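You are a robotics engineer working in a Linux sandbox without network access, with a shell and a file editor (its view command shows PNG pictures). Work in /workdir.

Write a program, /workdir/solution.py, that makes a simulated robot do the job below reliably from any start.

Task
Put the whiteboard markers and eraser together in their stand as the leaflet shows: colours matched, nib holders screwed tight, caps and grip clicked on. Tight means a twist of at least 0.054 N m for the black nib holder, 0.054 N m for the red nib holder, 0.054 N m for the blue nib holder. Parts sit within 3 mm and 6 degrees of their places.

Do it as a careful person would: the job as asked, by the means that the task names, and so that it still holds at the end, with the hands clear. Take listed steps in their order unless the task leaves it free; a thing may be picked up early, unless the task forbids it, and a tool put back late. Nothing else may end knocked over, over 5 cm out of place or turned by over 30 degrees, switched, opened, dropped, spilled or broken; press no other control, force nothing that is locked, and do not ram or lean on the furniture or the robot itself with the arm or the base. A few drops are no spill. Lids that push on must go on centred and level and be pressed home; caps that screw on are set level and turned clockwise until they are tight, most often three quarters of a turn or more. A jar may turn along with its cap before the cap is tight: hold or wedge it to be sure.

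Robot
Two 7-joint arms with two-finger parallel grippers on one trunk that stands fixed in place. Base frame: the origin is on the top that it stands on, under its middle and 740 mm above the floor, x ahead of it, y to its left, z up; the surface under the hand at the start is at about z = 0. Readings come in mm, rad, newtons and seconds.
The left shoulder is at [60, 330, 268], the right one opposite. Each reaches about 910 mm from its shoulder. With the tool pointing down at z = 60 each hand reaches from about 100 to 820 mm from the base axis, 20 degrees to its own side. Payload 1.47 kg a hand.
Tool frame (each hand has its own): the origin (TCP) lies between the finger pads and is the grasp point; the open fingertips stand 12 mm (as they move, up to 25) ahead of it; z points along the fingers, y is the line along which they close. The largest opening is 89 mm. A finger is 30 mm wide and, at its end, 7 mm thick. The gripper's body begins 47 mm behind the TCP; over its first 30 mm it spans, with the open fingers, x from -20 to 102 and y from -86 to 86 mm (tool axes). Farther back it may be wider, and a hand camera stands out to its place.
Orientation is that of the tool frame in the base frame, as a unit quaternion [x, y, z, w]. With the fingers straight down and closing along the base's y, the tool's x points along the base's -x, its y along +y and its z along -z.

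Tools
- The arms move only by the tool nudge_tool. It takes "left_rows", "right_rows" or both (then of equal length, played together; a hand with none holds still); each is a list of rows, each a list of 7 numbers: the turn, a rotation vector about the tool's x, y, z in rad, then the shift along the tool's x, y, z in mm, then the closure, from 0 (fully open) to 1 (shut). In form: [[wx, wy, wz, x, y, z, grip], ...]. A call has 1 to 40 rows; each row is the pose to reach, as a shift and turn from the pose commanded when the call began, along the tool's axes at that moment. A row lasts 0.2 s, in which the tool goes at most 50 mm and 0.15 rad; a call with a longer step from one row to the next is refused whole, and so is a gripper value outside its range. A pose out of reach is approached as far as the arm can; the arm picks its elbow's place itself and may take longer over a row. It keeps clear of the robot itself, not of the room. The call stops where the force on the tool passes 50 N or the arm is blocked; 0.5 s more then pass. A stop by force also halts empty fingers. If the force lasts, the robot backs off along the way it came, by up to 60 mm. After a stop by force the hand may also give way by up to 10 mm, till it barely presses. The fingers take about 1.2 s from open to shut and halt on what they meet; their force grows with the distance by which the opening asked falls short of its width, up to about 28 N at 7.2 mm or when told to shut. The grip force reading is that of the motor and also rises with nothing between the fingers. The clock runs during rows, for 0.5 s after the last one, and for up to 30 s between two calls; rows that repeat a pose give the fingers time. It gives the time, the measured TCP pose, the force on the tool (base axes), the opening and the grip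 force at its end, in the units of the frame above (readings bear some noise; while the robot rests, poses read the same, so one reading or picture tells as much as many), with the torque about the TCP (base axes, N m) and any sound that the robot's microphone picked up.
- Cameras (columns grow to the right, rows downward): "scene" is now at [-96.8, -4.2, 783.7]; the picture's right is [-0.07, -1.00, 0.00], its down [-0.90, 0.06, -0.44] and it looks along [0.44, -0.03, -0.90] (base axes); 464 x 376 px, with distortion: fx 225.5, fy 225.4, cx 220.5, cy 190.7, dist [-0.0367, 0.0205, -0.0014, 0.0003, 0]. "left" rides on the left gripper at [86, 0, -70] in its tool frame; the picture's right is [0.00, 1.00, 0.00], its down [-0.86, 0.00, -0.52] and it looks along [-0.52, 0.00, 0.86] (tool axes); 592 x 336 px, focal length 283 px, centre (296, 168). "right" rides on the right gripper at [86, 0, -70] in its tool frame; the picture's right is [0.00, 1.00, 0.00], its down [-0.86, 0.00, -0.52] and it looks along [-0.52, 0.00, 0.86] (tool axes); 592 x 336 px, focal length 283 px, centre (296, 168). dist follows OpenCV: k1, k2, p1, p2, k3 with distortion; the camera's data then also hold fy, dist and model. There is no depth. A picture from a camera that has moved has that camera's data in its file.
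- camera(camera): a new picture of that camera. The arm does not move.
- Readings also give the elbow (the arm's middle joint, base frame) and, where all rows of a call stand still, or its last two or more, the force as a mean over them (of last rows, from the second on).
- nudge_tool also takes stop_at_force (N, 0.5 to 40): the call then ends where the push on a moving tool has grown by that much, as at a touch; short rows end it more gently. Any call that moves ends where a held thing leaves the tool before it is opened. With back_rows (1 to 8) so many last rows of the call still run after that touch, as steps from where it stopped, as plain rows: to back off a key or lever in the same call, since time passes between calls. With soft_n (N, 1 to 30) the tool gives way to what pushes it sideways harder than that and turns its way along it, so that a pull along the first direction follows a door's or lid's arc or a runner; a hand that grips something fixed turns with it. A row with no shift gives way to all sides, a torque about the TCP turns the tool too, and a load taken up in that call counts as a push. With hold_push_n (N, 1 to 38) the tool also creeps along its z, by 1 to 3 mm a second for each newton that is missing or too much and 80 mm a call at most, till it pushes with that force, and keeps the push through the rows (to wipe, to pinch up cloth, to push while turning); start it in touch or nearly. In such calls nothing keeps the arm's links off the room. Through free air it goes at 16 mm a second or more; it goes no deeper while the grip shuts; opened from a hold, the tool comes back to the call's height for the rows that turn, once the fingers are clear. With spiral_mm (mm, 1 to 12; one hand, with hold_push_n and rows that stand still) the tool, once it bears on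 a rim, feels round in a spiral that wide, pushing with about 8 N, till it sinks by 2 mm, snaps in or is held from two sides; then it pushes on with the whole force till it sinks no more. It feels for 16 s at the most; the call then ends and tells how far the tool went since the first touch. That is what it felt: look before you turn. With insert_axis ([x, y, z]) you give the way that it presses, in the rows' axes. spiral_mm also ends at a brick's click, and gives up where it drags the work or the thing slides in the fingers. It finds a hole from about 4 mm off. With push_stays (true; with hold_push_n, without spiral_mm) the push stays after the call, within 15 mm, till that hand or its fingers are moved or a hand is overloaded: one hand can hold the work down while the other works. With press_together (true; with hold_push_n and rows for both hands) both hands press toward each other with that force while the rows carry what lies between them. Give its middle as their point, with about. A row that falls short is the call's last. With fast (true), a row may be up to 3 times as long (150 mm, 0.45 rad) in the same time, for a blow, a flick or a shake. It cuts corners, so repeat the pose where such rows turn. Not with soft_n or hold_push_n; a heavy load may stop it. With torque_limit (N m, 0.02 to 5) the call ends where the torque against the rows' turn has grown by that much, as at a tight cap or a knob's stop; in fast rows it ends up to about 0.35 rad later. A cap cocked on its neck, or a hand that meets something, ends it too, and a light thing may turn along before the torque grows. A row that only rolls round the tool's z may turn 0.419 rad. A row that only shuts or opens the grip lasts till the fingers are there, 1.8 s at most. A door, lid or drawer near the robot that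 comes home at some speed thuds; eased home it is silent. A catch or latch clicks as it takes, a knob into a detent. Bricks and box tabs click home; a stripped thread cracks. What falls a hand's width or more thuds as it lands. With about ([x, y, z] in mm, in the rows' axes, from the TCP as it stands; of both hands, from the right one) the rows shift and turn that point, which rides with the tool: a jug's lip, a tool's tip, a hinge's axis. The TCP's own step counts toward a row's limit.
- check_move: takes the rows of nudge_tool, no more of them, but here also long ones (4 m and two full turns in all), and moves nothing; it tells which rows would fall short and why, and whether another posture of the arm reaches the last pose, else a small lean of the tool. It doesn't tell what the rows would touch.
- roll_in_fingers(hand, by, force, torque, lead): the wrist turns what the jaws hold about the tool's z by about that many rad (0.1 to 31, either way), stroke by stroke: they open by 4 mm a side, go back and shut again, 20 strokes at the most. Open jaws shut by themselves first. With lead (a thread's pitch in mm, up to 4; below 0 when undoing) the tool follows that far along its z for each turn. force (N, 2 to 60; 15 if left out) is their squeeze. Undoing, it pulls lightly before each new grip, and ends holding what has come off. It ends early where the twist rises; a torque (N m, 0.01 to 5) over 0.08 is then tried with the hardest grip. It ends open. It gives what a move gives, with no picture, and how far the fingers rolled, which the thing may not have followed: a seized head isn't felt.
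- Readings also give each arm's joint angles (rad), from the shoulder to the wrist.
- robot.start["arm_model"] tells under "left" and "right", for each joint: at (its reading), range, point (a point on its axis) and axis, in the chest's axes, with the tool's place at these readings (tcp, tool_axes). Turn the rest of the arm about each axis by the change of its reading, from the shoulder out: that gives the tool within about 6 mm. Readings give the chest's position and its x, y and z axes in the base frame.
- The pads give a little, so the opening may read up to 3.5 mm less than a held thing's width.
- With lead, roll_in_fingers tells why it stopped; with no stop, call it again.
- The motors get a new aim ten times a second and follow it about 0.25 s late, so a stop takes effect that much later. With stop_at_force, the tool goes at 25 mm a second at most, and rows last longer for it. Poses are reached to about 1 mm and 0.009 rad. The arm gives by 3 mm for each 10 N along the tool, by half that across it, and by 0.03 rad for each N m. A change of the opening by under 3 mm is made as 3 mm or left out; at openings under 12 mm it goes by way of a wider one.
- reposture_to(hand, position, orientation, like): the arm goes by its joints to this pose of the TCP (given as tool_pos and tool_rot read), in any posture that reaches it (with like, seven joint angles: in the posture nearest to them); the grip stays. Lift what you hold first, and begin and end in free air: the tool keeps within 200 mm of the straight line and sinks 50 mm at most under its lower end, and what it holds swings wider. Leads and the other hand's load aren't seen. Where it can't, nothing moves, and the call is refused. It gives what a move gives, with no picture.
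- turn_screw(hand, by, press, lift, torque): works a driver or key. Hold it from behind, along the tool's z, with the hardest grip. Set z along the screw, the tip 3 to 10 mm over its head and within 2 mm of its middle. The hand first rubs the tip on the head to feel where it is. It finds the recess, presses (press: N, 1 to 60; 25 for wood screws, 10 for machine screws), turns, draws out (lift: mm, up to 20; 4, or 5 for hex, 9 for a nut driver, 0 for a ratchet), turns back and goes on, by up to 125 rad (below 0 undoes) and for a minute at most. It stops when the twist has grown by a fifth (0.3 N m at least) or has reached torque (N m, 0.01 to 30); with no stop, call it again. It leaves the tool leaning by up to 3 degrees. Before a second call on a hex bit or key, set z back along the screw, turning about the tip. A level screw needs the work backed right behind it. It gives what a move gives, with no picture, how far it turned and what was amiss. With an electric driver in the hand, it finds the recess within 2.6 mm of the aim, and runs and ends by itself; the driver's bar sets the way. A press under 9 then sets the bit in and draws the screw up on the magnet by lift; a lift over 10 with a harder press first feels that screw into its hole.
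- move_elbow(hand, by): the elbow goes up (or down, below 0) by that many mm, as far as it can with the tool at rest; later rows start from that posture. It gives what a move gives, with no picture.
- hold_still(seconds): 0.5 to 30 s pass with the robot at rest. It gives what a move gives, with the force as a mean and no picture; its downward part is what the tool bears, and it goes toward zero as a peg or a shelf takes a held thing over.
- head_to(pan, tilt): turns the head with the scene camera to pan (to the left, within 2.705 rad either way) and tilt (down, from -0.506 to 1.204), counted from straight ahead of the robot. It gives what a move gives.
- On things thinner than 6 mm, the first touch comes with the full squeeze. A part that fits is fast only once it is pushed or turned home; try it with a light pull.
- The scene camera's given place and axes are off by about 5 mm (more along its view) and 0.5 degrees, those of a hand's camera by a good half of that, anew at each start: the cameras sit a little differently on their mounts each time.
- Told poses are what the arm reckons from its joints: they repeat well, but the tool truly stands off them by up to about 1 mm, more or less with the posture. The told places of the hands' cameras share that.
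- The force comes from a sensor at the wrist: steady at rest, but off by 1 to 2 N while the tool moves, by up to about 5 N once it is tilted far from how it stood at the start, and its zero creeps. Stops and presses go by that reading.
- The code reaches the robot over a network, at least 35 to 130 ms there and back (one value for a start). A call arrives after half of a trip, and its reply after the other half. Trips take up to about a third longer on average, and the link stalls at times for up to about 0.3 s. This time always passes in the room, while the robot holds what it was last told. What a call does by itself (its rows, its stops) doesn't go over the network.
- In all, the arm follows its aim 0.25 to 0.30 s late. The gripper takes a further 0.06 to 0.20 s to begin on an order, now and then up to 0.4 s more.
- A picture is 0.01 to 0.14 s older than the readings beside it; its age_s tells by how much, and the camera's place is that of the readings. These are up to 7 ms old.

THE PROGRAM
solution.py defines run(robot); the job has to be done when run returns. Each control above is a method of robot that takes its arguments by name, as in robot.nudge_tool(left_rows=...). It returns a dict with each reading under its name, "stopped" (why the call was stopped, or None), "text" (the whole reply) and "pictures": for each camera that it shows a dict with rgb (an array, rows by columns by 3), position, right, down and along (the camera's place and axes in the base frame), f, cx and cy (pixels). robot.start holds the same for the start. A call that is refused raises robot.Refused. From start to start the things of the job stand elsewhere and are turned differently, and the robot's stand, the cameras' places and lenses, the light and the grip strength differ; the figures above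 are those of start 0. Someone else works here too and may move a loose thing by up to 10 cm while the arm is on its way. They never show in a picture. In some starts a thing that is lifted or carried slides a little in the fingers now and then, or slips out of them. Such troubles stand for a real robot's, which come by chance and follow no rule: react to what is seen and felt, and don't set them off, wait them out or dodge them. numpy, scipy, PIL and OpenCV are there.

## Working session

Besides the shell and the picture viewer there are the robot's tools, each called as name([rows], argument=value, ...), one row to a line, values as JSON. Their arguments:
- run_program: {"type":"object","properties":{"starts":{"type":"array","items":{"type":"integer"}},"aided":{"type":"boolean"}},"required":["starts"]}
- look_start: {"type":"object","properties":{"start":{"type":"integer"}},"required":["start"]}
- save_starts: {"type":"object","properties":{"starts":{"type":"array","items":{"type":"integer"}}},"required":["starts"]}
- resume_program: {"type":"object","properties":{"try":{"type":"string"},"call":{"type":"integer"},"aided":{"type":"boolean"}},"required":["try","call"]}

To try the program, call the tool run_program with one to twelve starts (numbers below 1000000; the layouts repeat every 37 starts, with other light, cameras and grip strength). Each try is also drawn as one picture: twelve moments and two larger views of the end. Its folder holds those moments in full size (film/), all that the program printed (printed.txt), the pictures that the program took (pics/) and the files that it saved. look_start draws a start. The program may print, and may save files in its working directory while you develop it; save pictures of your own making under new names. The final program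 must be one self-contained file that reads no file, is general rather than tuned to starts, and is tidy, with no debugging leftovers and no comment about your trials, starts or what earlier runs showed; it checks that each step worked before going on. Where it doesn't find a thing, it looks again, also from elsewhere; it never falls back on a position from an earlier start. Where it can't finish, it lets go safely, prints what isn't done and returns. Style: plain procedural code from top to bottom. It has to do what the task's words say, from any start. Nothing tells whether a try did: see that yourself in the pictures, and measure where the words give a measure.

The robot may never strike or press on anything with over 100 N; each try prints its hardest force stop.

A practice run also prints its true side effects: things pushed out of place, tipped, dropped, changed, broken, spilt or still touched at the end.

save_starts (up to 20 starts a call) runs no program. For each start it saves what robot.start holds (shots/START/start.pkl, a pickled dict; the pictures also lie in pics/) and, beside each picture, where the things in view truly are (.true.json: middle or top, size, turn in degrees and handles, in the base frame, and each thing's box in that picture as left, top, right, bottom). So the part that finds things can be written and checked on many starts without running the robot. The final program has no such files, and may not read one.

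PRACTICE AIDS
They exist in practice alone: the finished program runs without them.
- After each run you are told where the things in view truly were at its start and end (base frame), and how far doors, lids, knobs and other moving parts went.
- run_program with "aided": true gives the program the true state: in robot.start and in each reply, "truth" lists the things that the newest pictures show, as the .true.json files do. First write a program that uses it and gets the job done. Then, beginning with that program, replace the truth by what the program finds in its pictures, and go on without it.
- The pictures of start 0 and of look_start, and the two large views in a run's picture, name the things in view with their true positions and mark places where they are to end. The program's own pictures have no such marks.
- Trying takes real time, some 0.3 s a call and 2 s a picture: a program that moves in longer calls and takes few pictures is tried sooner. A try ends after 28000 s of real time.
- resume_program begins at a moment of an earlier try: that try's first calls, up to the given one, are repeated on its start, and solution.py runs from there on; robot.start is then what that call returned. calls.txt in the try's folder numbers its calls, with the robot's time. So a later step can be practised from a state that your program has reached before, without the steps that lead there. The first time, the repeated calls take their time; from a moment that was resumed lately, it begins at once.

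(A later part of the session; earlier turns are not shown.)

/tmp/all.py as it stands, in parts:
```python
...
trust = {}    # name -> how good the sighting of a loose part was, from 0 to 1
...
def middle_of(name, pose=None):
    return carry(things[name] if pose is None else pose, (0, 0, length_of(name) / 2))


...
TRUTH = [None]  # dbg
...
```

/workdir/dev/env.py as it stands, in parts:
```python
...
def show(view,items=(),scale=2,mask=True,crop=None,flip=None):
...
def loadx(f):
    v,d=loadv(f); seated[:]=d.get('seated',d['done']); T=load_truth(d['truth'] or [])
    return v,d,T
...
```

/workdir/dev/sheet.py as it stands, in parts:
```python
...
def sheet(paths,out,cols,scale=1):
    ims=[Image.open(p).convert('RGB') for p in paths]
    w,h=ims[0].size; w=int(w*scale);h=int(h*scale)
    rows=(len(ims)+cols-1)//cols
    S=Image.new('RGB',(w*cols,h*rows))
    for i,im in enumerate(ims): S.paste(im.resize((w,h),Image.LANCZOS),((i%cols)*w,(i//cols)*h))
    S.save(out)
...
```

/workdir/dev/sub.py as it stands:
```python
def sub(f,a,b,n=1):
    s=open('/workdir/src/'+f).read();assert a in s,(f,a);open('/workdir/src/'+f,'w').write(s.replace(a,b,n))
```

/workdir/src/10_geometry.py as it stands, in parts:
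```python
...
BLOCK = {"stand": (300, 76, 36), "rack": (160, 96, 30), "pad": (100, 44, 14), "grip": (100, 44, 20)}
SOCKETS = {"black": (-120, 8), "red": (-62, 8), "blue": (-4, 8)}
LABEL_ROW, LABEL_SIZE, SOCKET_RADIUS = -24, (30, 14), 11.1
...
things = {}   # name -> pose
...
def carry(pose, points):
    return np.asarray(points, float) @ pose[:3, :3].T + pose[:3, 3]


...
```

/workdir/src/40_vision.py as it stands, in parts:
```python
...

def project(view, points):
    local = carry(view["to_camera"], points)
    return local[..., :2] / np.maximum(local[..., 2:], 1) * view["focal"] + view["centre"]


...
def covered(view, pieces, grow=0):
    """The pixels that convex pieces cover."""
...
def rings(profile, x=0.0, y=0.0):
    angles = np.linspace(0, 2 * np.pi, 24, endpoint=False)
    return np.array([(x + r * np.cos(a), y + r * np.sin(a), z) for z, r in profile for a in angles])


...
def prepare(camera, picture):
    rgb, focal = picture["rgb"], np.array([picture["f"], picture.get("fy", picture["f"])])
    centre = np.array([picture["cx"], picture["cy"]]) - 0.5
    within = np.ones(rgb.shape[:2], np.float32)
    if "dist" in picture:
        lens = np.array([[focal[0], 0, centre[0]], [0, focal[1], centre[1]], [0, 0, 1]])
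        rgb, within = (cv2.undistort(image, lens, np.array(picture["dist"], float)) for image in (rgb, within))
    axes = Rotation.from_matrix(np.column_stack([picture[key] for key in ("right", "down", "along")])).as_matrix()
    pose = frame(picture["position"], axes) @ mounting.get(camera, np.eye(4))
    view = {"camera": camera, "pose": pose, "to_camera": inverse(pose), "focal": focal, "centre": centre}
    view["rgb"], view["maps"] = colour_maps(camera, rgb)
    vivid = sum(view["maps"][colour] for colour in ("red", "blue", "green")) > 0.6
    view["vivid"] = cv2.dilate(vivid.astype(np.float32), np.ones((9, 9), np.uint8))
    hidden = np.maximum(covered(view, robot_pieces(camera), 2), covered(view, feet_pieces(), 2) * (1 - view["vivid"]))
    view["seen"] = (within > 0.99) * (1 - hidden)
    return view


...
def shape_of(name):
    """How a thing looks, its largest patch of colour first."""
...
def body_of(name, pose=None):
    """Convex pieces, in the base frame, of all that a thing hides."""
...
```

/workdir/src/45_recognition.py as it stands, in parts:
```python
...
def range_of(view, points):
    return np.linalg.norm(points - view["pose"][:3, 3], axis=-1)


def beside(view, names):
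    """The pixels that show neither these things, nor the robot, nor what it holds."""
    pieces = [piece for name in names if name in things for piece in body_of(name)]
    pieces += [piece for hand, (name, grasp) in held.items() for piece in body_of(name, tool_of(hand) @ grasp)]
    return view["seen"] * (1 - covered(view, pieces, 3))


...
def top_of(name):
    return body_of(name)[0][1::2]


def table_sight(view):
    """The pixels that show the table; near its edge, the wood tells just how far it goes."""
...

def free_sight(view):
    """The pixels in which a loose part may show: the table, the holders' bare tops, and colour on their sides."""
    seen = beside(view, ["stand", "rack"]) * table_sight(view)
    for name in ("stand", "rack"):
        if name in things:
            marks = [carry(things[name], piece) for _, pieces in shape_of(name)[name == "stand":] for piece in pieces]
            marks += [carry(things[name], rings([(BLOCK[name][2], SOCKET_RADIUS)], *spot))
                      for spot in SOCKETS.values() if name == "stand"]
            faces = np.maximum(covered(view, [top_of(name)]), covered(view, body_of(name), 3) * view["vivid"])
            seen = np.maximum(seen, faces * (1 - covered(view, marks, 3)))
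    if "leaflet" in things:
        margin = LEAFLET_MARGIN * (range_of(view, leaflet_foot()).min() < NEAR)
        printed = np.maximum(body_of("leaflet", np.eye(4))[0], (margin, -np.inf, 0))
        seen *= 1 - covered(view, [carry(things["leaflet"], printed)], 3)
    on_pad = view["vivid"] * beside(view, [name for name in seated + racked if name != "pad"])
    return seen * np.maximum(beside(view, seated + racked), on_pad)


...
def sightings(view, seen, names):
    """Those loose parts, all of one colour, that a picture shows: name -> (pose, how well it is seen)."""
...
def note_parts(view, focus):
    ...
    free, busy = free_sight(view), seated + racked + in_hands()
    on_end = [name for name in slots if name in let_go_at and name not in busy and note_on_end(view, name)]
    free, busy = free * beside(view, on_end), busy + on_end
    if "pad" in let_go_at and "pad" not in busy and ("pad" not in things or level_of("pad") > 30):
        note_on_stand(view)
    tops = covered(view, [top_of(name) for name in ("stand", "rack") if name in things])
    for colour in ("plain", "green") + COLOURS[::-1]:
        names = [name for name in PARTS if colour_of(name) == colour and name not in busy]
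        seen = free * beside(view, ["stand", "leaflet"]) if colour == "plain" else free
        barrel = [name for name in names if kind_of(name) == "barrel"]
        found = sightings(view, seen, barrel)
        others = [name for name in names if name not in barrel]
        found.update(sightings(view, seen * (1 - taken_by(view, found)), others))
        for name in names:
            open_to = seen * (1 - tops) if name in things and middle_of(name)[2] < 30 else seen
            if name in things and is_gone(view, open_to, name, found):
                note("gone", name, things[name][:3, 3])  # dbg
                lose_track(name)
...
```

```bash
cd /workdir; cp -r src /tmp/src_ctx16; cat > /tmp/e1.py <<'EOF'
exec(open('/workdir/dev/sub.py').read())
sub('40_vision.py','''def project(view, points):''','''def vivid_round(view, colours):
    """The pixels of these colours, and those next to them."""
    vivid = sum(view["maps"][colour] for colour in colours) > 0.6
    return cv2.dilate(vivid.astype(np.float32), np.ones((9, 9), np.uint8))


def project(view, points):''')
sub('40_vision.py','''    vivid = sum(view["maps"][colour] for colour in ("red", "blue", "green")) > 0.6
    view["vivid"] = cv2.dilate(vivid.astype(np.float32), np.ones((9, 9), np.uint8))
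''','''    view["vivid"] = vivid_round(view, VIVID)
''')
sub('45_recognition.py','''def free_sight(view):
    """The pixels in which a loose part may show: the table, the holders' bare tops, and colour on their sides."""
    seen = beside(view, ["stand", "rack"]) * table_sight(view)
    for name in ("stand", "rack"):
        if name in things:
            marks = [carry(things[name], piece) for _, pieces in shape_of(name)[name == "stand":] for piece in pieces]
            marks += [carry(things[name], rings([(BLOCK[name][2], SOCKET_RADIUS)], *spot))
                      for spot in SOCKETS.values() if name == "stand"]
            faces = np.maximum(covered(view, [top_of(name)]), covered(view, body_of(name), 3) * view["vivid"])
            seen = np.maximum(seen, faces * (1 - covered(view, marks, 3)))
''','''def marks_on(view, name):
    """The pixels that show the stand's labels and sockets, or the rack's slots, with no other colour over them."""
    if name == "rack":
        return covered(view, [carry(things[name], piece) for _, pieces in shape_of(name) for piece in pieces], 3)
    sockets = [rings([(BLOCK[name][2], SOCKET_RADIUS)], *spot) for spot in SOCKETS.values()]
    return np.max([covered(view, [carry(things[name], piece) for piece in pieces], 3)
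                   * (1 - vivid_round(view, [colour for colour in VIVID if colour != hue]))
                   for hue, pieces in shape_of(name)[1:] + [("black", sockets)]], 0)


def free_sight(view):
    """The pixels in which a loose part may show: the table, the holders' bare tops, and colour on their sides."""
    seen = beside(view, ["stand", "rack"]) * table_sight(view)
    for name in ("stand", "rack"):
        if name in things:
            faces = np.maximum(covered(view, [top_of(name)]), covered(view, body_of(name), 3) * view["vivid"])
            seen = np.maximum(seen, faces * (1 - marks_on(view, name)))
''')
EOF
python /tmp/e1.py; sed -n 1,110p src/10_geometry.py
```

```text
"""Puts the whiteboard markers and the eraser together in their stand.

Lengths are in mm, angles in rad, forces in N. A pose is a 4 x 4 matrix in the base frame. The pose
of a part has its origin in the middle of the end that goes down, and its z toward the other end.
"""
import itertools
import re

import cv2
import numpy as np
from scipy.optimize import linear_sum_assignment
from scipy.spatial.transform import Rotation

# ---------------------------------------------------------------------------------------- the set

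COLOURS = ("black", "red", "blue")
MARKER = ("barrel", "cartridge", "nib holder", "cap")
PARTS = [colour + " " + kind for kind in MARKER for colour in COLOURS] + ["pad", "grip"]  # in the leaflet's order
RESTS_ON = dict(zip(PARTS, ["stand"] * 3 + PARTS[:9] + ["stand", "pad"]))
# Round parts, as stacked pieces of (height, radius) rings.
PROFILE = {
    "barrel": [[(0, 10.5), (79, 10.5)], [(79, 8.5), (86, 8.5)]],
    "cartridge": [[(0, 6.0), (88, 6.0)]],
    "nib holder": [[(0, 10.5), (18, 10.5)], [(18, 7.0), (29, 7.0), (37, 3.0)], [(37, 2.6), (44, 1.2)]],
    "cap": [[(0, 10.5), (34.5, 10.5), (36, 9.0)]],
}
BAND, WHITE_END = (43, 66), [(83, 6), (86, 6), (88, 4.5)]  # a barrel's label, a cartridge's upper end
IN_MOUTH = [(83, 4), (84, 4)]  # that part of a cartridge which hides its barrel's bore
BLOCK = {"stand": (300, 76, 36), "rack": (160, 96, 30), "pad": (100, 44, 14), "grip": (100, 44, 20)}
SOCKETS = {"black": (-120, 8), "red": (-62, 8), "blue": (-4, 8)}
LABEL_ROW, LABEL_SIZE, SOCKET_RADIUS = -24, (30, 14), 11.1
TRAY = (88, 0)
JOINT, BOSS = (35, 12), 4  # half the size of the pad's boss and of the grip's recess; the boss's height
SEAT = {"barrel": 8, "cartridge": 12, "nib holder": 88, "cap": 105, "pad": 31, "grip": 45}
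ENTRANCE = {"barrel": 36, "cartridge": 94, "nib holder": 100, "cap": 132, "pad": 36, "grip": 49}
RESTS_HIGH = {"nib holder": 5, "cap": 1.4, "grip": 1.5}  # above its seat, till it is screwed or pressed
SEATED_WITHIN = {"barrel": 14, "cartridge": 4, "nib holder": 4, "cap": 8, "pad": 2.6, "grip": 1.4}
PITCH, RUN_DOWN, TIGHT = 1.6, 20, 0.054  # a nib holder's thread, the turn that runs it down, the twist in N m
COLLAR, STEM = 18, 14  # of a nib holder: the collar's height, the stem's thickness
RACK_ROWS = {"barrel": -28, "cartridge": 28}
RACK_COLUMNS, RACK_FLOOR = (-55, 0, 55), 5
NIB_DROOP = np.radians(15)
LEAFLET_WIDTH, LEAFLET_FOOT, LEAFLET_TOP = 420, 193, (153, 265)
LEAFLET_MARGIN = 16  # blank along its lower edge
TINT = {"black": (0, 0, 0), "red": (1, -1, 0), "blue": (-1, 0, 1)}
BORE_SHADE = {"black": 0.335, "red": 0.6, "blue": 0.6}  # an end of a cap whose middle is darker against its rim is open
WOOD = np.array([1.30, 1.0, 0.64])

# -------------------------------------------------------------------------------------- the robot

HANDS = ("left", "right")
OTHER = {"left": "right", "right": "left"}
SIDE = {"left": 1, "right": -1}
SHOULDER = {"left": np.array([60.0, 330, 268]), "right": np.array([60.0, -330, 268])}
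JOINT_SIGNS = {"left": np.array([-1.0, 1, -1, 1, -1, 1, -1]), "right": np.ones(7)}
LOWEST = np.array([-3.054, -2.024, -3.054, -0.052, -3.054, -1.658, -3.054])
HIGHEST = np.array([3.054, 2.059, 3.054, 3.159, 3.054, 3.106, 3.054])
OFFSETS = np.array([[0, 0, 0], [0, 0, 0], [0, 0, 293], [52.5, 0, 0], [-77.5, 0, 342.5], [0, 0, 0],
                    [-76, 0, 97], [0, 0, 149.8]])
FLANGE = np.diag([-1.0, -1, 1])
# Balls that cover the right arm: link, x, y, z, radius. The left arm is its mirror image.
ARM_BALLS = np.array([
    [0, 0, 0, -225, 52], [0, 0, 0, -180, 49], [0, 0, 0, -135, 49], [0, 0, -8, -90, 48],
    [0, 0, -18, -45, 45], [0, 0, -10, 0, 48], [1, 0, 70, 0, 50], [1, 0, 80, 60, 42],
    [1, 0, 70, 125, 50], [1, 0, 10, 130, 50], [1, 0, 0, 180, 46], [2, 0, 0, -70, 46],
    [2, 22, 14, -38, 45], [2, 52, 20, 0, 47], [3, 0, -60, 0, 48], [3, -38, -72, 36, 42],
    [3, -77, -66, 76, 46], [3, -77, -5, 85, 47], [3, -77, 0, 150, 43], [4, 0, 0, -150, 42],
    [4, 0, -22, -110, 40], [4, 0, -50, -72, 32], [4, 0, -58, -36, 32], [4, 0, -48, 0, 40],
    [5, 0, 0, 0, 41], [5, -40, 0, 0, 41], [5, -76, 0, 0, 44], [5, -76, 0, 45, 44],
    [5, -76, 0, 82, 46]], float)
# Balls that cover the gripper's body and camera, in the tool frame: x, y, z, radius.
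PALM_BALLS = np.array([[0, -22, -72, 31], [0, 22, -72, 31], [0, -15, -112, 38], [0, 15, -112, 38],
                       [-38, 0, -92, 23], [-38, 0, -110, 23], [58, 0, -98, 14], [93, 0, -82, 20]], float)
FULLY_OPEN = 88.7
LINK_MARGIN, MAST_MARGIN, BODY_MARGIN = 15, 12, 26  # kept to the things, to the mast and to the arms
CAUTIONS = (1.0, 0.73, 0.45)  # the shares of these margins that are tried in turn where room is short
AT_REST = 50  # an arm that near a resting posture is left as it is
UP = np.array([0.0, 0, 1])
CAMERA, CAMERA_TILT = (86, 0, -70), 0.66  # a hand camera's place, and its best line of sight from the tool's z
NEAR, FAR = 330, 540  # how far off a camera places a part well, and how far off it still finds it
WELL_CALIBRATED = 0.8
MIDDLE = np.array([330.0, 0, 0])  # of the space in which both arms work

# ------------------------------------------------------------------------------ how things are held

ALL_ROUND = np.arange(24) * np.pi / 12
# Spots at which a part is tried on a rim, from the middle outward, and at which a thread is made to catch.
RIM_TAPS = np.array([(0.72 * k ** 0.5 * np.cos(2.4 * k), 0.72 * k ** 0.5 * np.sin(2.4 * k)) for k in range(24)])
THREAD_TAPS = np.array([(0, 0)] + [(radius * np.cos(angle), radius * np.sin(angle))
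                                   for radius, stride in ((1.7, 5), (3.3, 3)) for angle in ALL_ROUND[::stride]])
TAP_SPREAD = {"cartridge": 1.25, "nib holder": 2.4, "cap": 2.4, "pad": 1, "grip": 1}
# So far off its seat, across and along the line of the fingers, a part surely lands on the rim.
ON_RIM = {"nib holder": (10, 0), "pad": (0, 5), "grip": (0, 5)}
HOVER, WAITS_ABOVE, FINGER_GAP, TABLE_GAP = 70, 18, 14, 1.8
# How far from a part's lower end the fingers begin, if it is taken lying.
FINGER_FOOT = {"barrel": 48, "cartridge": 60, "nib holder": -2, "cap": 2.5, "pad": 6.5, "grip": 5}
# For a part that is taken standing: the height of the grasp on it, and its depth in the fingers.
UPRIGHT_GRASP = {"barrel": (62, 24), "cartridge": (81, 8), "nib holder": (9, 7), "cap": (26, 10)}
# For a round part that lies: penalty, the camera's heading from the part's upper end, lean. The
# fingers lean toward the lower end, so that they still point down when the part has been stood up.
LYING_GRASPS = ((0.0, np.pi, 0.62), (0.2, np.pi, 0.45), (0.6, np.pi, 0.25), (0.8, 0, -0.9), (1.0, np.pi, 0),
                (1.2, 0, -0.65), (2.0, 0, -0.35))

# ------------------------------------------------------------------------- what the program knows

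now = {}      # the latest readings
opening = {}  # hand -> the opening that was last asked of it
held = {}     # hand -> (name of the part, its pose in the tool frame)
girth = {}    # hand -> the opening at which it gripped that part
things = {}   # name -> pose
```

```bash
cd /workdir; cat > /tmp/e2.py <<'EOF'
exec(open('/workdir/dev/sub.py').read())
sub('10_geometry.py','''COLOURS = ("black", "red", "blue")
''','''COLOURS, VIVID = ("black", "red", "blue"), ("red", "blue", "green")
''')
EOF
python /tmp/e2.py; python dev/lint.py; cat > dev/t_marks.py <<'EOF'
import sys,io,contextlib
exec(open('/workdir/dev/env.py').read())
def note(*a): pass
import multiprocessing as mp
def job(f):
    try: v,d,T=loadx(f)
    except Exception as e: return None
    if 'stand' not in things: return None
    name='stand'
    sockets = [rings([(BLOCK[name][2], SOCKET_RADIUS)], *spot) for spot in SOCKETS.values()]
    old=covered(v,[carry(things[name],p) for _,ps in shape_of(name)[1:]+[('black',sockets)] for p in ps],3)
    fs=free_sight(v)*old
    out={}
    for c in('black','red','blue','green'):
        m=cv2.morphologyEx(v['maps'][c]*fs,cv2.MORPH_OPEN,np.ones((3,3),np.uint8))>.35
        if m.sum()>30: out[c]=int(m.sum())
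    return (f,out) if out else None
fs=[f for r in sys.argv[1:] for f in sorted(glob.glob(f'/workdir/runs/{r}_start*/v*.pkl'))]
print(len(fs))
with mp.Pool(8) as p:
    for r in p.imap(job,fs,20):
        if r: print(r[0][14:],r[1])
EOF
nproc; time python dev/t_marks.py 059 060 | tail -60
```

```text
unused globals ['run']
2
059_start835/v028.pkl {'blue': 38}
059_start846/v039.pkl {'red': 168, 'blue': 38}
059_start846/v051.pkl {'black': 33}
059_start848/v012.pkl {'black': 35}
060_start853/v012.pkl {'black': 111}
060_start853/v030.pkl {'black': 140, 'red': 60}
060_start853/v032.pkl {'black': 126, 'red': 69}
060_start853/v033.pkl {'black': 81, 'red': 468}
060_start853/v034.pkl {'black': 130, 'red': 71}
060_start853/v035.pkl {'black': 66, 'red': 38}
060_start853/v036.pkl {'black': 71, 'red': 109}
060_start853/v041.pkl {'black': 121, 'red': 180}
060_start853/v045.pkl {'black': 75, 'red': 227}
060_start853/v046.pkl {'black': 55, 'red': 160}
060_start853/v049.pkl {'black': 67, 'red': 63}
060_start853/v052.pkl {'black': 81, 'red': 97}
060_start853/v054.pkl {'black': 98, 'red': 142}
060_start853/v059.pkl {'black': 57, 'red': 185}
060_start853/v060.pkl {'black': 126, 'red': 93}
060_start853/v061.pkl {'black': 156, 'red': 127}
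060_start853/v063.pkl {'red': 125}
060_start853/v067.pkl {'black': 57, 'red': 98}
060_start853/v071.pkl {'red': 186}
060_start853/v072.pkl {'black': 119, 'red': 130}
060_start853/v075.pkl {'red': 80}
060_start853/v077.pkl {'black': 62}
060_start853/v078.pkl {'black': 60, 'red': 38}
060_start853/v079.pkl {'black': 57, 'red': 84}
060_start853/v080.pkl {'black': 96, 'red': 97}
060_start853/v082.pkl {'red': 151}
060_start853/v091.pkl {'black': 134, 'red': 68}
060_start853/v094.pkl {'black': 43, 'red': 42}
060_start853/v095.pkl {'black': 125, 'red': 334}
060_start853/v097.pkl {'red': 285}
060_start853/v098.pkl {'red': 278}
060_start853/v100.pkl {'red': 85}
060_start853/v104.pkl {'red': 154}
060_start853/v105.pkl {'black': 141, 'red': 64}
060_start853/v106.pkl {'red': 341}
060_start853/v107.pkl {'black': 96, 'red': 134}
060_start853/v117.pkl {'black': 97, 'red': 150}
060_start853/v118.pkl {'black': 90, 'red': 147}
060_start853/v120.pkl {'black': 116, 'red': 242}
060_start853/v122.pkl {'red': 215}
060_start853/v125.pkl {'black': 72, 'red': 98}
060_start853/v126.pkl {'red': 151}
060_start853/v128.pkl {'black': 136, 'red': 172}
060_start853/v129.pkl {'black': 131, 'red': 171}
060_start853/v130.pkl {'black': 132, 'red': 173}
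060_start853/v132.pkl {'black': 151, 'red': 163}
060_start853/v133.pkl {'black': 141, 'red': 142}
060_start862/v013.pkl {'black': 52}
060_start862/v016.pkl {'black': 61}
060_start870/v061.pkl {'black': 192}
060_start870/v062.pkl {'black': 222}
060_start879/v025.pkl {'black': 61}
060_start879/v055.pkl {'black': 206, 'red': 185}
060_start879/v064.pkl {'blue': 471}
060_start879/v067.pkl {'red': 327}
060_start879/v082.pkl {'black': 41}
real	0m56.099s
user	1m39.089s
sys	0m10.378s
```

```bash
cd /workdir; cp /tmp/src_ctx16/*.py src/; grep -n "free_sight" src/*.py dev/*.py | cut -c1-150
```

```text
src/45_recognition.py:174:def free_sight(view):
src/45_recognition.py:330:    free, busy = free_sight(view), seated + racked + in_hands()
dev/t_b.py:2:v,d,T=loadx(files('030_start48')[116]); name='red nib holder'; trust.clear();things[name]=sightings(v,free_sight(v),[name])[name][0];prin
dev/t_free.py:1:# t_free.py run ids : pictures with free_sight mask darkened and truth leaflet offset
dev/t_free.py:8:    ims.append(show(dict(v,seen=free_sight(v)),[(shape_of('leaflet'),things['leaflet'],(0,255,255))],1.2))
dev/t_free2.py:1:# t_free2.py name run:id ... : crops with free_sight mask and the true outline
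dev/t_free2.py:8:    ims.append(show(dict(v,seen=free_sight(v)),[(shape_of(name),T[name],(0,255,0))],2,crop=(middle_of(name,T[name]),110)))
dev/t_marks.py:12:    fs=free_sight(v)*old
```

```bash
cd /workdir; cat > /tmp/e1.py <<'EOF'
exec(open('/workdir/dev/sub.py').read())
sub('45_recognition.py','''def free_sight(view):
    """The pixels in which a loose part may show: the table, the holders' bare tops, and colour on their sides."""
    seen = beside(view, ["stand", "rack"]) * table_sight(view)
    for name in ("stand", "rack"):
        if name in things:
            marks = [carry(things[name], piece) for _, pieces in shape_of(name)[name == "stand":] for piece in pieces]
            marks += [carry(things[name], rings([(BLOCK[name][2], SOCKET_RADIUS)], *spot))
                      for spot in SOCKETS.values() if name == "stand"]
''','''def marks_like(view, colour):
    """The pixels of those labels and sockets of the stand which may be taken for a part of this colour."""
    sockets = [rings([(BLOCK["stand"][2], SOCKET_RADIUS)], *spot) for spot in SOCKETS.values()]
    marks = [piece for hue, pieces in shape_of("stand")[1:] + [("black", sockets)] for piece in pieces
             if colour in (hue, "black")]
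    return covered(view, [carry(things["stand"], piece) for piece in marks], 3)


def free_sight(view):
    """The pixels in which a loose part may show: the table, the holders' tops, and colour on their sides."""
    seen = beside(view, ["stand", "rack"]) * table_sight(view)
    for name in ("stand", "rack"):
        if name in things:
            marks = [carry(things[name], piece) for _, pieces in shape_of(name) for piece in pieces if name == "rack"]
''')
sub('45_recognition.py','''        seen = free * beside(view, ["stand", "leaflet"]) if colour == "plain" else free
''','''        seen = free * (beside(view, ["stand", "leaflet"]) if colour == "plain" else 1 - marks_like(view, colour))
''')
EOF
python /tmp/e1.py; python dev/lint.py; cat > dev/t_853.py <<'EOF'
import sys
exec(open('/workdir/dev/env.py').read())
name='red nib holder'
for i in eval(sys.argv[1]):
    v,d,T=loadx(f'/workdir/runs/060_start853/v{i:03d}.pkl'); trust.clear(); TRUTH[0]=d['truth']
    things.pop(name,None)
    if 'stand' not in things: print(i,'no stand'); continue
    seen=free_sight(v)*(1-marks_like(v,'red'))
    r=sightings(v,seen,[n for n in(name,'red cap') if n not in seated])
    print(i,v['camera'],'r %.0f'%range_of(v,np.array([243,189,45.])),{n:(np.round(middle_of(n,p)),np.round(p[:3,2],2),round(float(w),2)) for n,(p,w) in r.items()}, np.round(T[name][:3,2],2) if name in T else None)
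EOF
python dev/t_853.py "[30,32,33,34,35,36,41,45,46,49,52,54,59,60,61,63,71,95,97,98,106,120]" 2>&1 | sed 's/array//g' | cut -c1-200
```

```text
unused globals ['run']
30 right r 253 {} [ 0.65  0.72 -0.26]
32 right r 301 {'red nib holder': (([243., 188.,  45.]), ([-0.15,  0.95, -0.26]), 0.75)} [ 0.65  0.72 -0.26]
33 right r 194 {'red nib holder': (([243., 189.,  45.]), ([-0.15,  0.95, -0.26]), 0.93)} [ 0.65  0.72 -0.26]
34 right r 254 {} [ 0.65  0.72 -0.26]
35 right r 251 {} [ 0.65  0.72 -0.26]
36 right r 327 {} [ 0.65  0.72 -0.26]
41 right r 321 {'red nib holder': (([242., 188.,  45.]), ([-0.14,  0.96, -0.26]), 0.91)} [ 0.65  0.72 -0.26]
45 left r 341 {'red nib holder': (([239., 190.,  45.]), ([-0.17,  0.95, -0.26]), 0.48)} [ 0.65  0.72 -0.26]
46 left r 297 {} [ 0.65  0.72 -0.26]
49 right r 327 {'red nib holder': (([243., 176.,  58.]), ([0., 0., 1.]), 0.36)} [ 0.65  0.72 -0.26]
52 left r 413 {} [ 0.65  0.72 -0.26]
54 right r 324 {'red nib holder': (([241., 188.,  45.]), ([-0.14,  0.96, -0.26]), 0.47)} [ 0.65  0.72 -0.26]
59 right r 258 {} [ 0.65  0.72 -0.26]
60 right r 262 {} [ 0.65  0.72 -0.26]
61 right r 250 {} [ 0.66  0.71 -0.26]
63 right r 329 {} [ 0.66  0.71 -0.26]
71 right r 334 {} [ 0.66  0.71 -0.26]
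95 left r 273 {'red nib holder': (([241., 189.,  45.]), ([-0.15,  0.95, -0.26]), 0.86)} [ 0.66  0.71 -0.26]
97 left r 286 {} [ 0.66  0.71 -0.26]
98 left r 287 {'red nib holder': (([230., 175.,  45.]), ([-0.96, -0.12, -0.26]), 0.25)} [ 0.66  0.71 -0.26]
106 right r 269 {} [ 0.66  0.71 -0.26]
120 right r 298 {'red nib holder': (([242., 191.,  45.]), ([-0.13,  0.96, -0.26]), 0.91)} [ 0.66  0.71 -0.26]
```

```bash
cd /workdir; cat >> dev/t_853.py <<'EOF'
ims=[]
for i in (33,41,95):
    v,d,T=loadx(f'/workdir/runs/060_start853/v{i:03d}.pkl'); trust.clear(); things.pop(name,None)
    seen=free_sight(v)*(1-marks_like(v,'red')); p=sightings(v,seen,[name])[name][0]
    ims.append(show(v,[(shape_of(name),p,(0,255,255))],3,crop=(middle_of(name,p),170)))
sheet(ims,3)
EOF
python dev/t_853.py "[]"; cat dev/t_plan.py; cat src/70_job.py
```

```text
exec(open('/workdir/dev/env.py').read())
R=pickle.load(open('/workdir/dev/rooms.pkl','rb'))
ORDER=[c+' '+k for k in PROFILE for c in COLOURS]+['pad','grip']
def setup(s):
    st=start(s);things.update(load_truth(layout(s).values()));things.setdefault('leaflet',R[s][0]);room.update(R[s][1])
    if 'rack' not in things:
        b=things['black barrel'];things['rack']=shift(z=-5)@b@shift(0,28)
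    racked[:]=ORDER[:6]
    for h in HANDS: now[h+'_joint angles']=rest_postures(h)[0];opening[h]=88
if __name__=='__main__':
  for s in eval(sys.argv[1]):
    setup(s);out=[];t=time.time()
    for n in ORDER:
        if n not in things: things[n]=seat_of(n);continue
        p=plan_pick(n)
        if p:
            if p[0]>3: out.append('%s:%s%.1f/%.1f'%(n,p[1][0],CHOICE[0][0],CHOICE[0][1]+CHOICE[0][2]))
        else:
            p=plan_pick(n,False);c=CHOICE[0]
            if p:
                held[p[1]]=n,inverse(p[3][1])@things.pop(n);t1=time.time();q=plan_laying(p[1]);held.clear()
                out.append('*%s(move %s %.1f %.1f -> %s %.0fs)'%(n,p[1][0],c[0],c[1],q and round(q[0],1),time.time()-t1))
            else: out.append('**%s(NOPICK)'%n)
        things[n]=seat_of(n)
        if kind_of(n)=='nib holder':
            p=plan_strokes(n)
            if not p or len(p[3])<9: out.append('[NOSCREW %s]'%bool(p))
        if kind_of(n) in('cap','grip'):
            p=plan_press(n)
            if not p or p[3][0][2,2]>-.99: out.append('[NOPRESS %s]'%bool(p))
    print(s,' '.join(out),'%.0fs'%(time.time()-t),flush=True)
# ---------------------------------------------------------------------------------------- the job

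def get_bearings(robot):
    """Calibrate the hand cameras and find the table, the leaflet, the stand and the parts; False without a table."""
    now.update({key: value for key, value in robot.start.items() if key != "pictures"})
    opening.update({hand: FULLY_OPEN for hand in HANDS})
    slots.update({colour + " " + kind: (x, y)
                  for kind, y in RACK_ROWS.items() for colour, x in zip(COLOURS, RACK_COLUMNS)})
    racked.extend(slots)
    for hand in HANDS:
        calibrate(prepare(hand, robot.start["pictures"][hand]))
    views = [prepare("scene", robot.start["pictures"]["scene"])]
    for pan in (0.0, -0.9, 0.9, None):
        find_table(views)
        if "table" in room:
            find_leaflet(views)
        if "leaflet" in things or pan is None:
            break
        ask(robot, "head_to", pan=pan, tilt=1.0)
        views.append(take_picture(robot, "scene"))
    if "table" not in room:
        return False
    if find(robot, []):  # from far off, the rack's two rows may be mistaken for each other
        look_from(robot, plan_view(middle_of("rack") + 40 * UP, 270, (0.2, 0.5)))
    find(robot, PARTS)
    for hand, aside in itertools.product(HANDS, (150, 300, 0)):
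        if calibration[hand] < WELL_CALIBRATED:
            look_from(robot, plan_view(MIDDLE + (0, SIDE[hand] * aside, 0), 350, (0.3, 0.5), hands=[hand]))
    return True


def bring_to_seat(robot, name):
    """Fetch a part and put it in its seat; one that lies awkwardly is first moved to a free spot."""
    moves = misses = rakes = glances = 0
    for _ in range(12):
        if moves == 6 or not find(robot, [name]) or name in seated:
            break
        if kind_of(name) in ("cap", "pad", "grip") and abs(things[name][2, 2]) < 0.5 and glances < 2 + 2 * moves:
            tell_ends_apart(robot, name)
            if name not in things or missing_holders():
                glances += 1
                continue
        plan = plan_pick(name)
        note("plan", name, plan and plan[1], CHOICE[0])  # dbg
        awkward = not plan or (plan[0] > 3.2 and not moves and name not in racked)
        if awkward or (kind_of(name) == "cap" and name not in oriented and not moves):
            plan, awkward = plan_move(name), True
        by_the_nib = plan and kind_of(name) == "nib holder" and abs(plan[3][1][:3, 1] @ things[name][:3, 2]) > 0.8
        if not plan or (by_the_nib and rakes < 3) or (misses == 3 and name not in racked):
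            make_room(robot, name)
            misses, rakes = 0, rakes + 1
        elif not pick_up(robot, name, plan):
            misses += 1
        else:
            sounds.clear()
            if not awkward and put_in(robot, plan[1]):
                seated.append(name)
                break
            lay_down(robot, plan[1])
            moves, misses = moves + 1, 0
    return name in seated


def fit_part(robot, name):
    """Seat a part and make it fast; tells whether that worked."""
    fasten = {"nib holder": screw_tight, "cap": press_home, "grip": press_home}.get(kind_of(name))
    for attempt in range(5):
        if not (name in seated or bring_to_seat(robot, name)) or not find(robot, []):
            return False
        if fasten and fasten(robot, name):
            return True
        if not is_in_place(robot, name):
            note("NOT IN PLACE", name)  # dbg
            lose_track(name)
        elif not fasten:
            return True
        elif attempt % 2 and fasten is press_home:
            move_aside(robot, name)
    return False


def run(robot):
    ROBOT[0] = robot  # dbg
    if not get_bearings(robot):
        print("Nothing is done: the table was not found.")
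        return
    steps = [list(parts) for _, parts in itertools.groupby(PARTS, kind_of)]
    for name in [name for parts in steps for name in 2 * parts] + PARTS:  # what fails is tried again
        if name not in done: note("=====", name)  # dbg
        if name not in done and RESTS_ON[name] in done + ["stand"] and fit_part(robot, name):
            done.append(name)
            things[name] = shift(z=-RESTS_HIGH.get(kind_of(name), 0)) @ things[name]
    left_over = [name for name in PARTS
                 if name not in done or (kind_of(name) in ("cap", "grip") and not is_in_place(robot, name))]
    for hand in HANDS:
        stand_aside(robot, hand)
    take_picture(robot, "scene"); note("FINAL", FINAL())  # dbg
    if left_over:
        print("Not done: " + ", ".join(left_over))
    else:
        print("The markers and the eraser are together in their stand.")
```

View /workdir/view/a.png

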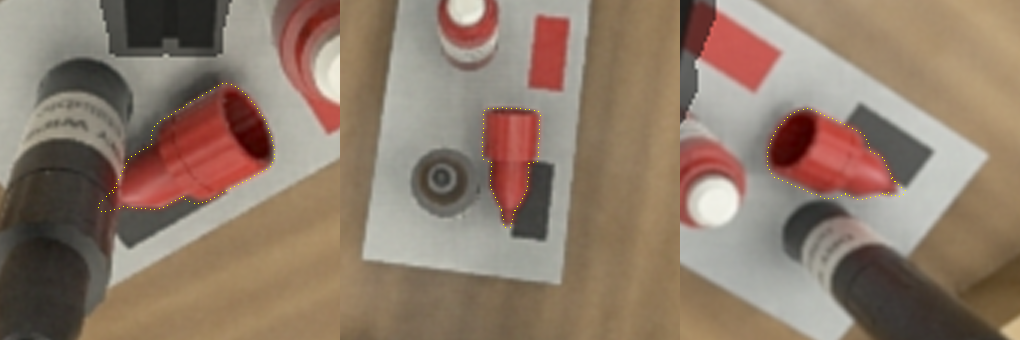

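```bash
cd /workdir; cat src/50_planning.py
```

```text
# --------------------------------------------------------------------------------------- planning
# A plan is (cost, hand, chain of postures, tool poses): the arm travels to the first pose and goes
# on to the others in straight lines.

def first_of(plans):
    return next(filter(None, plans), None)


def easiest(hands, choices, width, skip=(), caution=1.0):
    """The best plan for any of the hands through any of the lists of poses, or None."""
    balls, solids, plans = hand_balls(width), obstacles(skip), []
    for poses in choices:
        if all(hand_room(pose, balls, solids) > 0 for pose in poses[::-1]):
            found = [(chain_through(hand, poses, balls, solids, caution), hand) for hand in hands]
            plans += [(way[0], hand, way[1], poses) for way, hand in found if way]
    return min(plans, key=lambda plan: plan[0], default=None)


def plan_view(point, away, slants, headings=ALL_ROUND[::2], hands=HANDS, skip=()):
    """The best plan to see a point from that far off, along a line that nothing crosses."""
    blockers = np.vstack([obstacles(skip, cautious=False), MAST, FEET, *COLUMN.values()])
    choices = []
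    for slant, heading in itertools.product(slants, headings):
        line = point - np.linspace(25, away, 30)[:, None] * pointing_down(point, heading, slant)[:3, 2]
        if gaps(line, blockers).min() > 12:
            choices.append([pointing_down(line[-1], heading, slant - CAMERA_TILT) @ inverse(frame(CAMERA))])
    return easiest([hand for hand in hands if hand not in held], choices, FULLY_OPEN)


def finger_corners(tool, name):
    return carry(tool, box((-15, 15), [0], [fingertips(thickness_of(name))]))


def lowered(tool, name, height):
    """The tool pose, moved up or down till the lowest corner of its fingers is at the height."""
    return shift(z=height - finger_corners(tool, name)[:, 2].min()) @ tool


def pinching(name, point, heading, lean, height):
    """A tool pose whose fingers reach down to the height and bear on the part around the point."""
    offset = shift(-np.clip(20 * lean, -15, 15), 0, -fingertips(thickness_of(name)))
    return lowered(pointing_down(point, heading, lean) @ offset, name, height)


def poking(point, heading, lean):
    """A tool pose whose shut fingers touch the point with their tips, or with their lower corner if they lean."""
    return pointing_down(point, heading, lean) @ shift(-15 * np.sign(lean), 0, -fingertips(0))


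def span_of(name, tool):
    """The opening that lets the fingers of a tool pose pass a part."""
    return 2 * abs(carry(inverse(tool), np.vstack(body_of(name)))[:, 1]).max() + FINGER_GAP


def block_grasps_of(name, foot):
    """The ways to take a block with the fingers ending so far above its bottom.

    One that isn't flat and right way up is taken aslant near an end: a quarter turn of the hand then
    sets it on end, or from there lays it flat.
    """
    pose = things[name]
    leans, spots = (0, -0.2, 0.2, -0.4, 0.4, -0.65, 0.65), (0, -18, 18, -34, 34, -42, 42)
    if not is_upright(pose):
        leans, spots = (-0.8, -0.65, -0.95, 0, 0.3), (18, 34)
    if abs(pose[2, 0]) < 0.9:
        pose = shift(z=level_of(name)) @ standing(middle_of(name), heading_of(pose[:3, 0]))
    ways = [(3 * abs(lean - leans[0]) + max(lean, 0) + abs(along) / 40,
             [pose @ spin(turn) @ pinching(name, (along, 0, 0), 0, lean, foot) for turn in (0, np.pi)])
            for lean in leans for along in spots]
    return sorted(ways, key=lambda way: way[0])


def grasps_of(name):
    """The ways to take a part, as it rests now, for seating: (penalty, tool poses that hold it alike)."""
    kind, pose = kind_of(name), things[name]
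    if kind in BLOCK:
        return block_grasps_of(name, FINGER_FOOT[kind]) if is_upright(pose) and level_of(name) < 5 else []
    if is_upright(pose):
        height, depth = UPRIGHT_GRASP[kind]
        forms = [(lean, 0, depth) for lean in (0, -0.3, 0.3, -0.6, -0.85, 0.6, 0.85)]
        forms += [(lean, 7 * np.sign(lean), 6) for lean in (-0.6, -0.85, 0.6, 0.85)]  # by the fingers' corner
        point, tips = carry(pose, (0, 0, height)), fingertips(thickness_of(name))
        return [(1.5 * abs(lean) + max(lean, 0) + abs(aside) / 7,
                 [pointing_down(point, heading, lean) @ shift(aside, 0, depth - tips) for heading in ALL_ROUND])
                for lean, aside, depth in forms]
    ways, along = [], np.array([*pose[:2, 2], 0])
    for penalty, turn, lean in LYING_GRASPS:
        tool = pinching(name, pose[:3, 3], heading_of(along) + turn, lean, level_of(name) + TABLE_GAP)
        excess = carry(inverse(pose), finger_corners(tool, name))[:, 2].min() - FINGER_FOOT[kind]
        ways.append((penalty, [shift(*(-excess * along / (along @ along))) @ tool]))
    return ways


def plain_grasps_of(name):
    """The ways to take a part just to move it."""
    kind, pose = kind_of(name), things[name]
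    if kind in BLOCK:
        return block_grasps_of(name, TABLE_GAP + 1)
    if is_upright(pose):
        return grasps_of(name)
    forms = [(0, skew) for skew in (0, -0.25, 0.25, -0.5, 0.5, -0.8, 0.8, -1.1, 1.1, -1.3, 1.3)]
    forms += [(along, 0) for along in (-26, 26) if name in slots]
    ways = [(abs(lean) + 3 * abs(skew) + abs(along) / 100,
             [pinching(name, waist_of(name) + along * pose[:3, 2], heading_of(pose[:3, 2]) + turn + skew,
                       lean, level_of(name) + TABLE_GAP) for turn in (0, np.pi)])
            for lean in (0, -0.3, 0.3, -0.6, 0.6, 0.72, -0.9, -1.15) for along, skew in forms]
    return sorted([way for way in ways if span_of(name, way[1][0]) < FULLY_OPEN - 4], key=lambda way: way[0])


def seating(name, tool):
    """From the tool pose that has a held part in its seat: the poses to come by, to wait at and to let go."""
    kind = kind_of(name)
    let_go = shift(z=RESTS_HIGH.get(kind, 0)) @ tool
    if kind == "cartridge":
        let_go = lowered(tool, name, ENTRANCE[kind] + 3)
    return [shift(z=ENTRANCE[kind] + above - SEAT[kind]) @ tool for above in (55, WAITS_ABOVE)] + [let_go]


def plan_seating(hand, name, grasp):
    turns = (0, np.pi) if kind_of(name) in BLOCK else ALL_ROUND
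    choices = [seating(name, seat_of(name) @ spin(turn) @ inverse(grasp)) for turn in turns]
    return first_of(easiest([hand], choices, thickness_of(name) + FINGER_GAP, [name], caution) for caution in CAUTIONS)


def plan_pick(name, to_seat=True, seatings=None, caution=1.0):
    """The best plan to take a part, if need be so that the same hand can seat it; or None."""
    best, seatings = None, {} if seatings is None else seatings
    for way, (penalty, tools) in enumerate(grasps_of(name) if to_seat else plain_grasps_of(name)):
        approaches = [[[shift(z=HOVER) @ tool, tool] for tool in tools]]
        if name not in racked:
            approaches.append([[tool @ shift(z=-HOVER), tool] for tool in tools])
        for hand, choices in itertools.product(HANDS, approaches):
            limit = (best[0] if best else np.inf) - penalty - 0.3 * (choices is not approaches[0])
            pick = limit > 0.6 and easiest([hand], choices, span_of(name, tools[0]), [name], caution)
            if not pick or pick[0] + 0.3 > limit:
                continue
            if to_seat and (hand, way) not in seatings:
                seatings[hand, way] = plan_seating(hand, name, inverse(pick[3][1]) @ things[name])
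            place = seatings[hand, way] if to_seat else pick
            if place and pick[0] + place[0] < limit:
                best = (penalty + pick[0] + place[0], *pick[1:])
                CHOICE[0] = (round(penalty, 2), round(pick[0], 2), round(place[0], 2))  # dbg
    return best


def plan_move(name):
    """The best plan to take a part just to move it, with less room to spare if need be; or None."""
    return first_of(plan_pick(name, to_seat=False, caution=caution) for caution in CAUTIONS)


def ways_out(name):
    """Strokes of a fingertip that would free a part, as (start, move): first from behind it, then on its top."""
    body, middle, ways = np.vstack(body_of(name)), waist_of(name), []
    around = np.vstack([row for other in things if other != name for row in solids_of(other)] + [MAST, FEET])
    axis = heading_of(things[name][:3, 0 if name in BLOCK or is_upright(things[name]) else 2])
    travels = np.array([0, 15, 30, 45, 60, 90, 130])
    for turn in ALL_ROUND[::3]:
        ahead, aside = rotation_z(axis + turn)[:, :2].T
        spare = np.array([gaps(body + far * ahead, around).min() for far in travels])
        safe = over_table(middle + travels[:, None] * ahead, 70) | (ahead @ (MIDDLE - middle) > 0)
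        passable = np.cumprod((spare > spare[0] - 1.5) & safe)
        gains = (spare - spare[0]) * passable - np.maximum(travels - 60, 0) / 4
        gain, far = gains.max(), travels[gains.argmax()]
        if gain > 6:
            behind = middle + (((body - middle) @ ahead).min() - 20) * ahead + (body[:, 2].min() + 3 - middle[2]) * UP
            ways += [(gain + 100, behind + offset * aside, (far + 20) * ahead) for offset in (0, -6, 6)]
            if name in BLOCK or not is_upright(things[name]):
                top = middle + ((body[:, 2].max() - middle[2] if name in BLOCK else thickness_of(name) / 2) - 4) * UP
                ways += [(gain / rank, top + offset * ahead, (far if name in BLOCK else 45) * ahead)
                         for rank, offset in ((2, -8), (3, -3), (5, 3), (8, 8))]
    return [way[1:] for way in sorted(ways, key=lambda way: -way[0])]


def plan_rake(name):
    """The best plan to get a part out of a nook with shut fingers, by pushing it or by rolling it under them."""
    for (start, move), caution in itertools.product(ways_out(name), CAUTIONS[::2]):
        tools = [lowered(poking(start, heading, lean), name, start[2])
                 for heading in ALL_ROUND[::2] + chance.random() for lean in (0, -0.35, 0.35, -0.7, 0.7, -1)]
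        if start[2] < middle_of(name)[2]:
            tools = [tool for tool in tools if hand_room(tool, hand_balls(0), np.array(solids_of(name))) > 0]
        choices = [[shift(z=20) @ tool @ shift(z=-35), tool, shift(*move) @ tool] for tool in tools]
        plan = easiest(HANDS, choices, 0, [name], caution)
        if plan:
            return plan
    return None


def table_cells(step):
    """Points on the table within reach, and how far each is from the things and the robot's feet."""
    xs = np.arange(-1000, 1301, step)
    cells = np.stack(np.meshgrid(xs, xs - 150, [10.0], indexing="ij"), -1).reshape(-1, 3)
    in_reach = np.min([np.linalg.norm((cells - SHOULDER[hand])[:, :2], axis=1) for hand in HANDS], 0) < 850
    cells = cells[in_reach & over_table(cells)]
    solids = np.vstack([row for name in things for row in solids_of(name)] + [MAST, FEET])
    return cells, gaps(cells, solids).min(1)


def laid_pose(hand, point, heading):
    """How a held part can be set down: a round one as it was taken, a block as near to right way up as may be."""
    name, grasp = held[hand]
    if name not in BLOCK:
        return standing(point, heading) if name in taken_upright else lying(name, point, heading)
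    return min(ways_to_rest(name, point, heading), key=lambda pose: max((pose @ inverse(grasp))[2, 2], -0.5))


def plan_laying(hand):
    """The best plan to set a held part down on a free spot from which it can be seated, or None."""
    name, grasp = held[hand]
    cells, spare = table_cells(60)
    for _, _, _, poses in shunned:
        spare = np.minimum(spare, np.linalg.norm((cells - poses[-1][:3, 3])[:, :2], axis=1))
    cells = cells[(spare > 70) & over_table(cells, 120)]
    cells = cells[np.argsort(np.linalg.norm(cells - MIDDLE, axis=1))]
    best, seatings = None, {}
    for count, cell in enumerate(cells[:60:2]):
        for heading in ALL_ROUND[::3] + chance.random():
            pose = laid_pose(hand, cell, heading)
            tool = shift(z=0.5) @ pose @ inverse(grasp)
            plan = easiest([hand], [[shift(z=HOVER) @ tool, tool]], thickness_of(name) + FINGER_GAP)
            if plan and (not best or plan[0] + 1 < best[0]):
                things[name] = pose
                later = "stand" in things and plan_pick(name, name not in BLOCK or is_upright(pose), seatings)
                del things[name]
                cost = plan[0] + (later[0] if later else 8)
                best = (cost, *plan[1:]) if not best or cost < best[0] else best
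        if best and best[0] < 1.6 + 0.25 * count:
            break
    return best


def plan_strokes(name):
    """The best plan to twist a nib holder: above it, then on it from a stroke's start to its end."""
    point = carry(seat_of(name), (0, 0, COLLAR + fingertips(STEM)))
    cramped = [(CAUTIONS[-1], stroke) for stroke in (0.9, 0.6)]
    for caution, stroke in [*itertools.product(CAUTIONS, (4.1, 2.9, 2.1, 1.3)), *cramped]:
        choices = [[pointing_down(point + 50 * UP, heading)]
                   + [pointing_down(point, heading - turn) for turn in np.linspace(0, stroke, int(stroke / 0.45) + 2)]
                   + [pointing_down(point + 50 * UP, heading - stroke)] for heading in ALL_ROUND]
        plan = easiest(HANDS, choices, STEM + FINGER_GAP, [name], caution)
        if plan:
            return plan
    return None


def plan_press(name):
    """The best plan to press on the middle of a part with shut fingers."""
    top = seated_top_of(name)
    for caution, leans in itertools.product(CAUTIONS, ([0], [-0.3, 0.3])):
        tools = [poking(top, heading, lean) for heading in ALL_ROUND for lean in leans]
        plan = easiest(HANDS, [[shift(z=45) @ tool, tool] for tool in tools], 0, [name, RESTS_ON[name]], caution)
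        if plan:
            return plan
    return None
```

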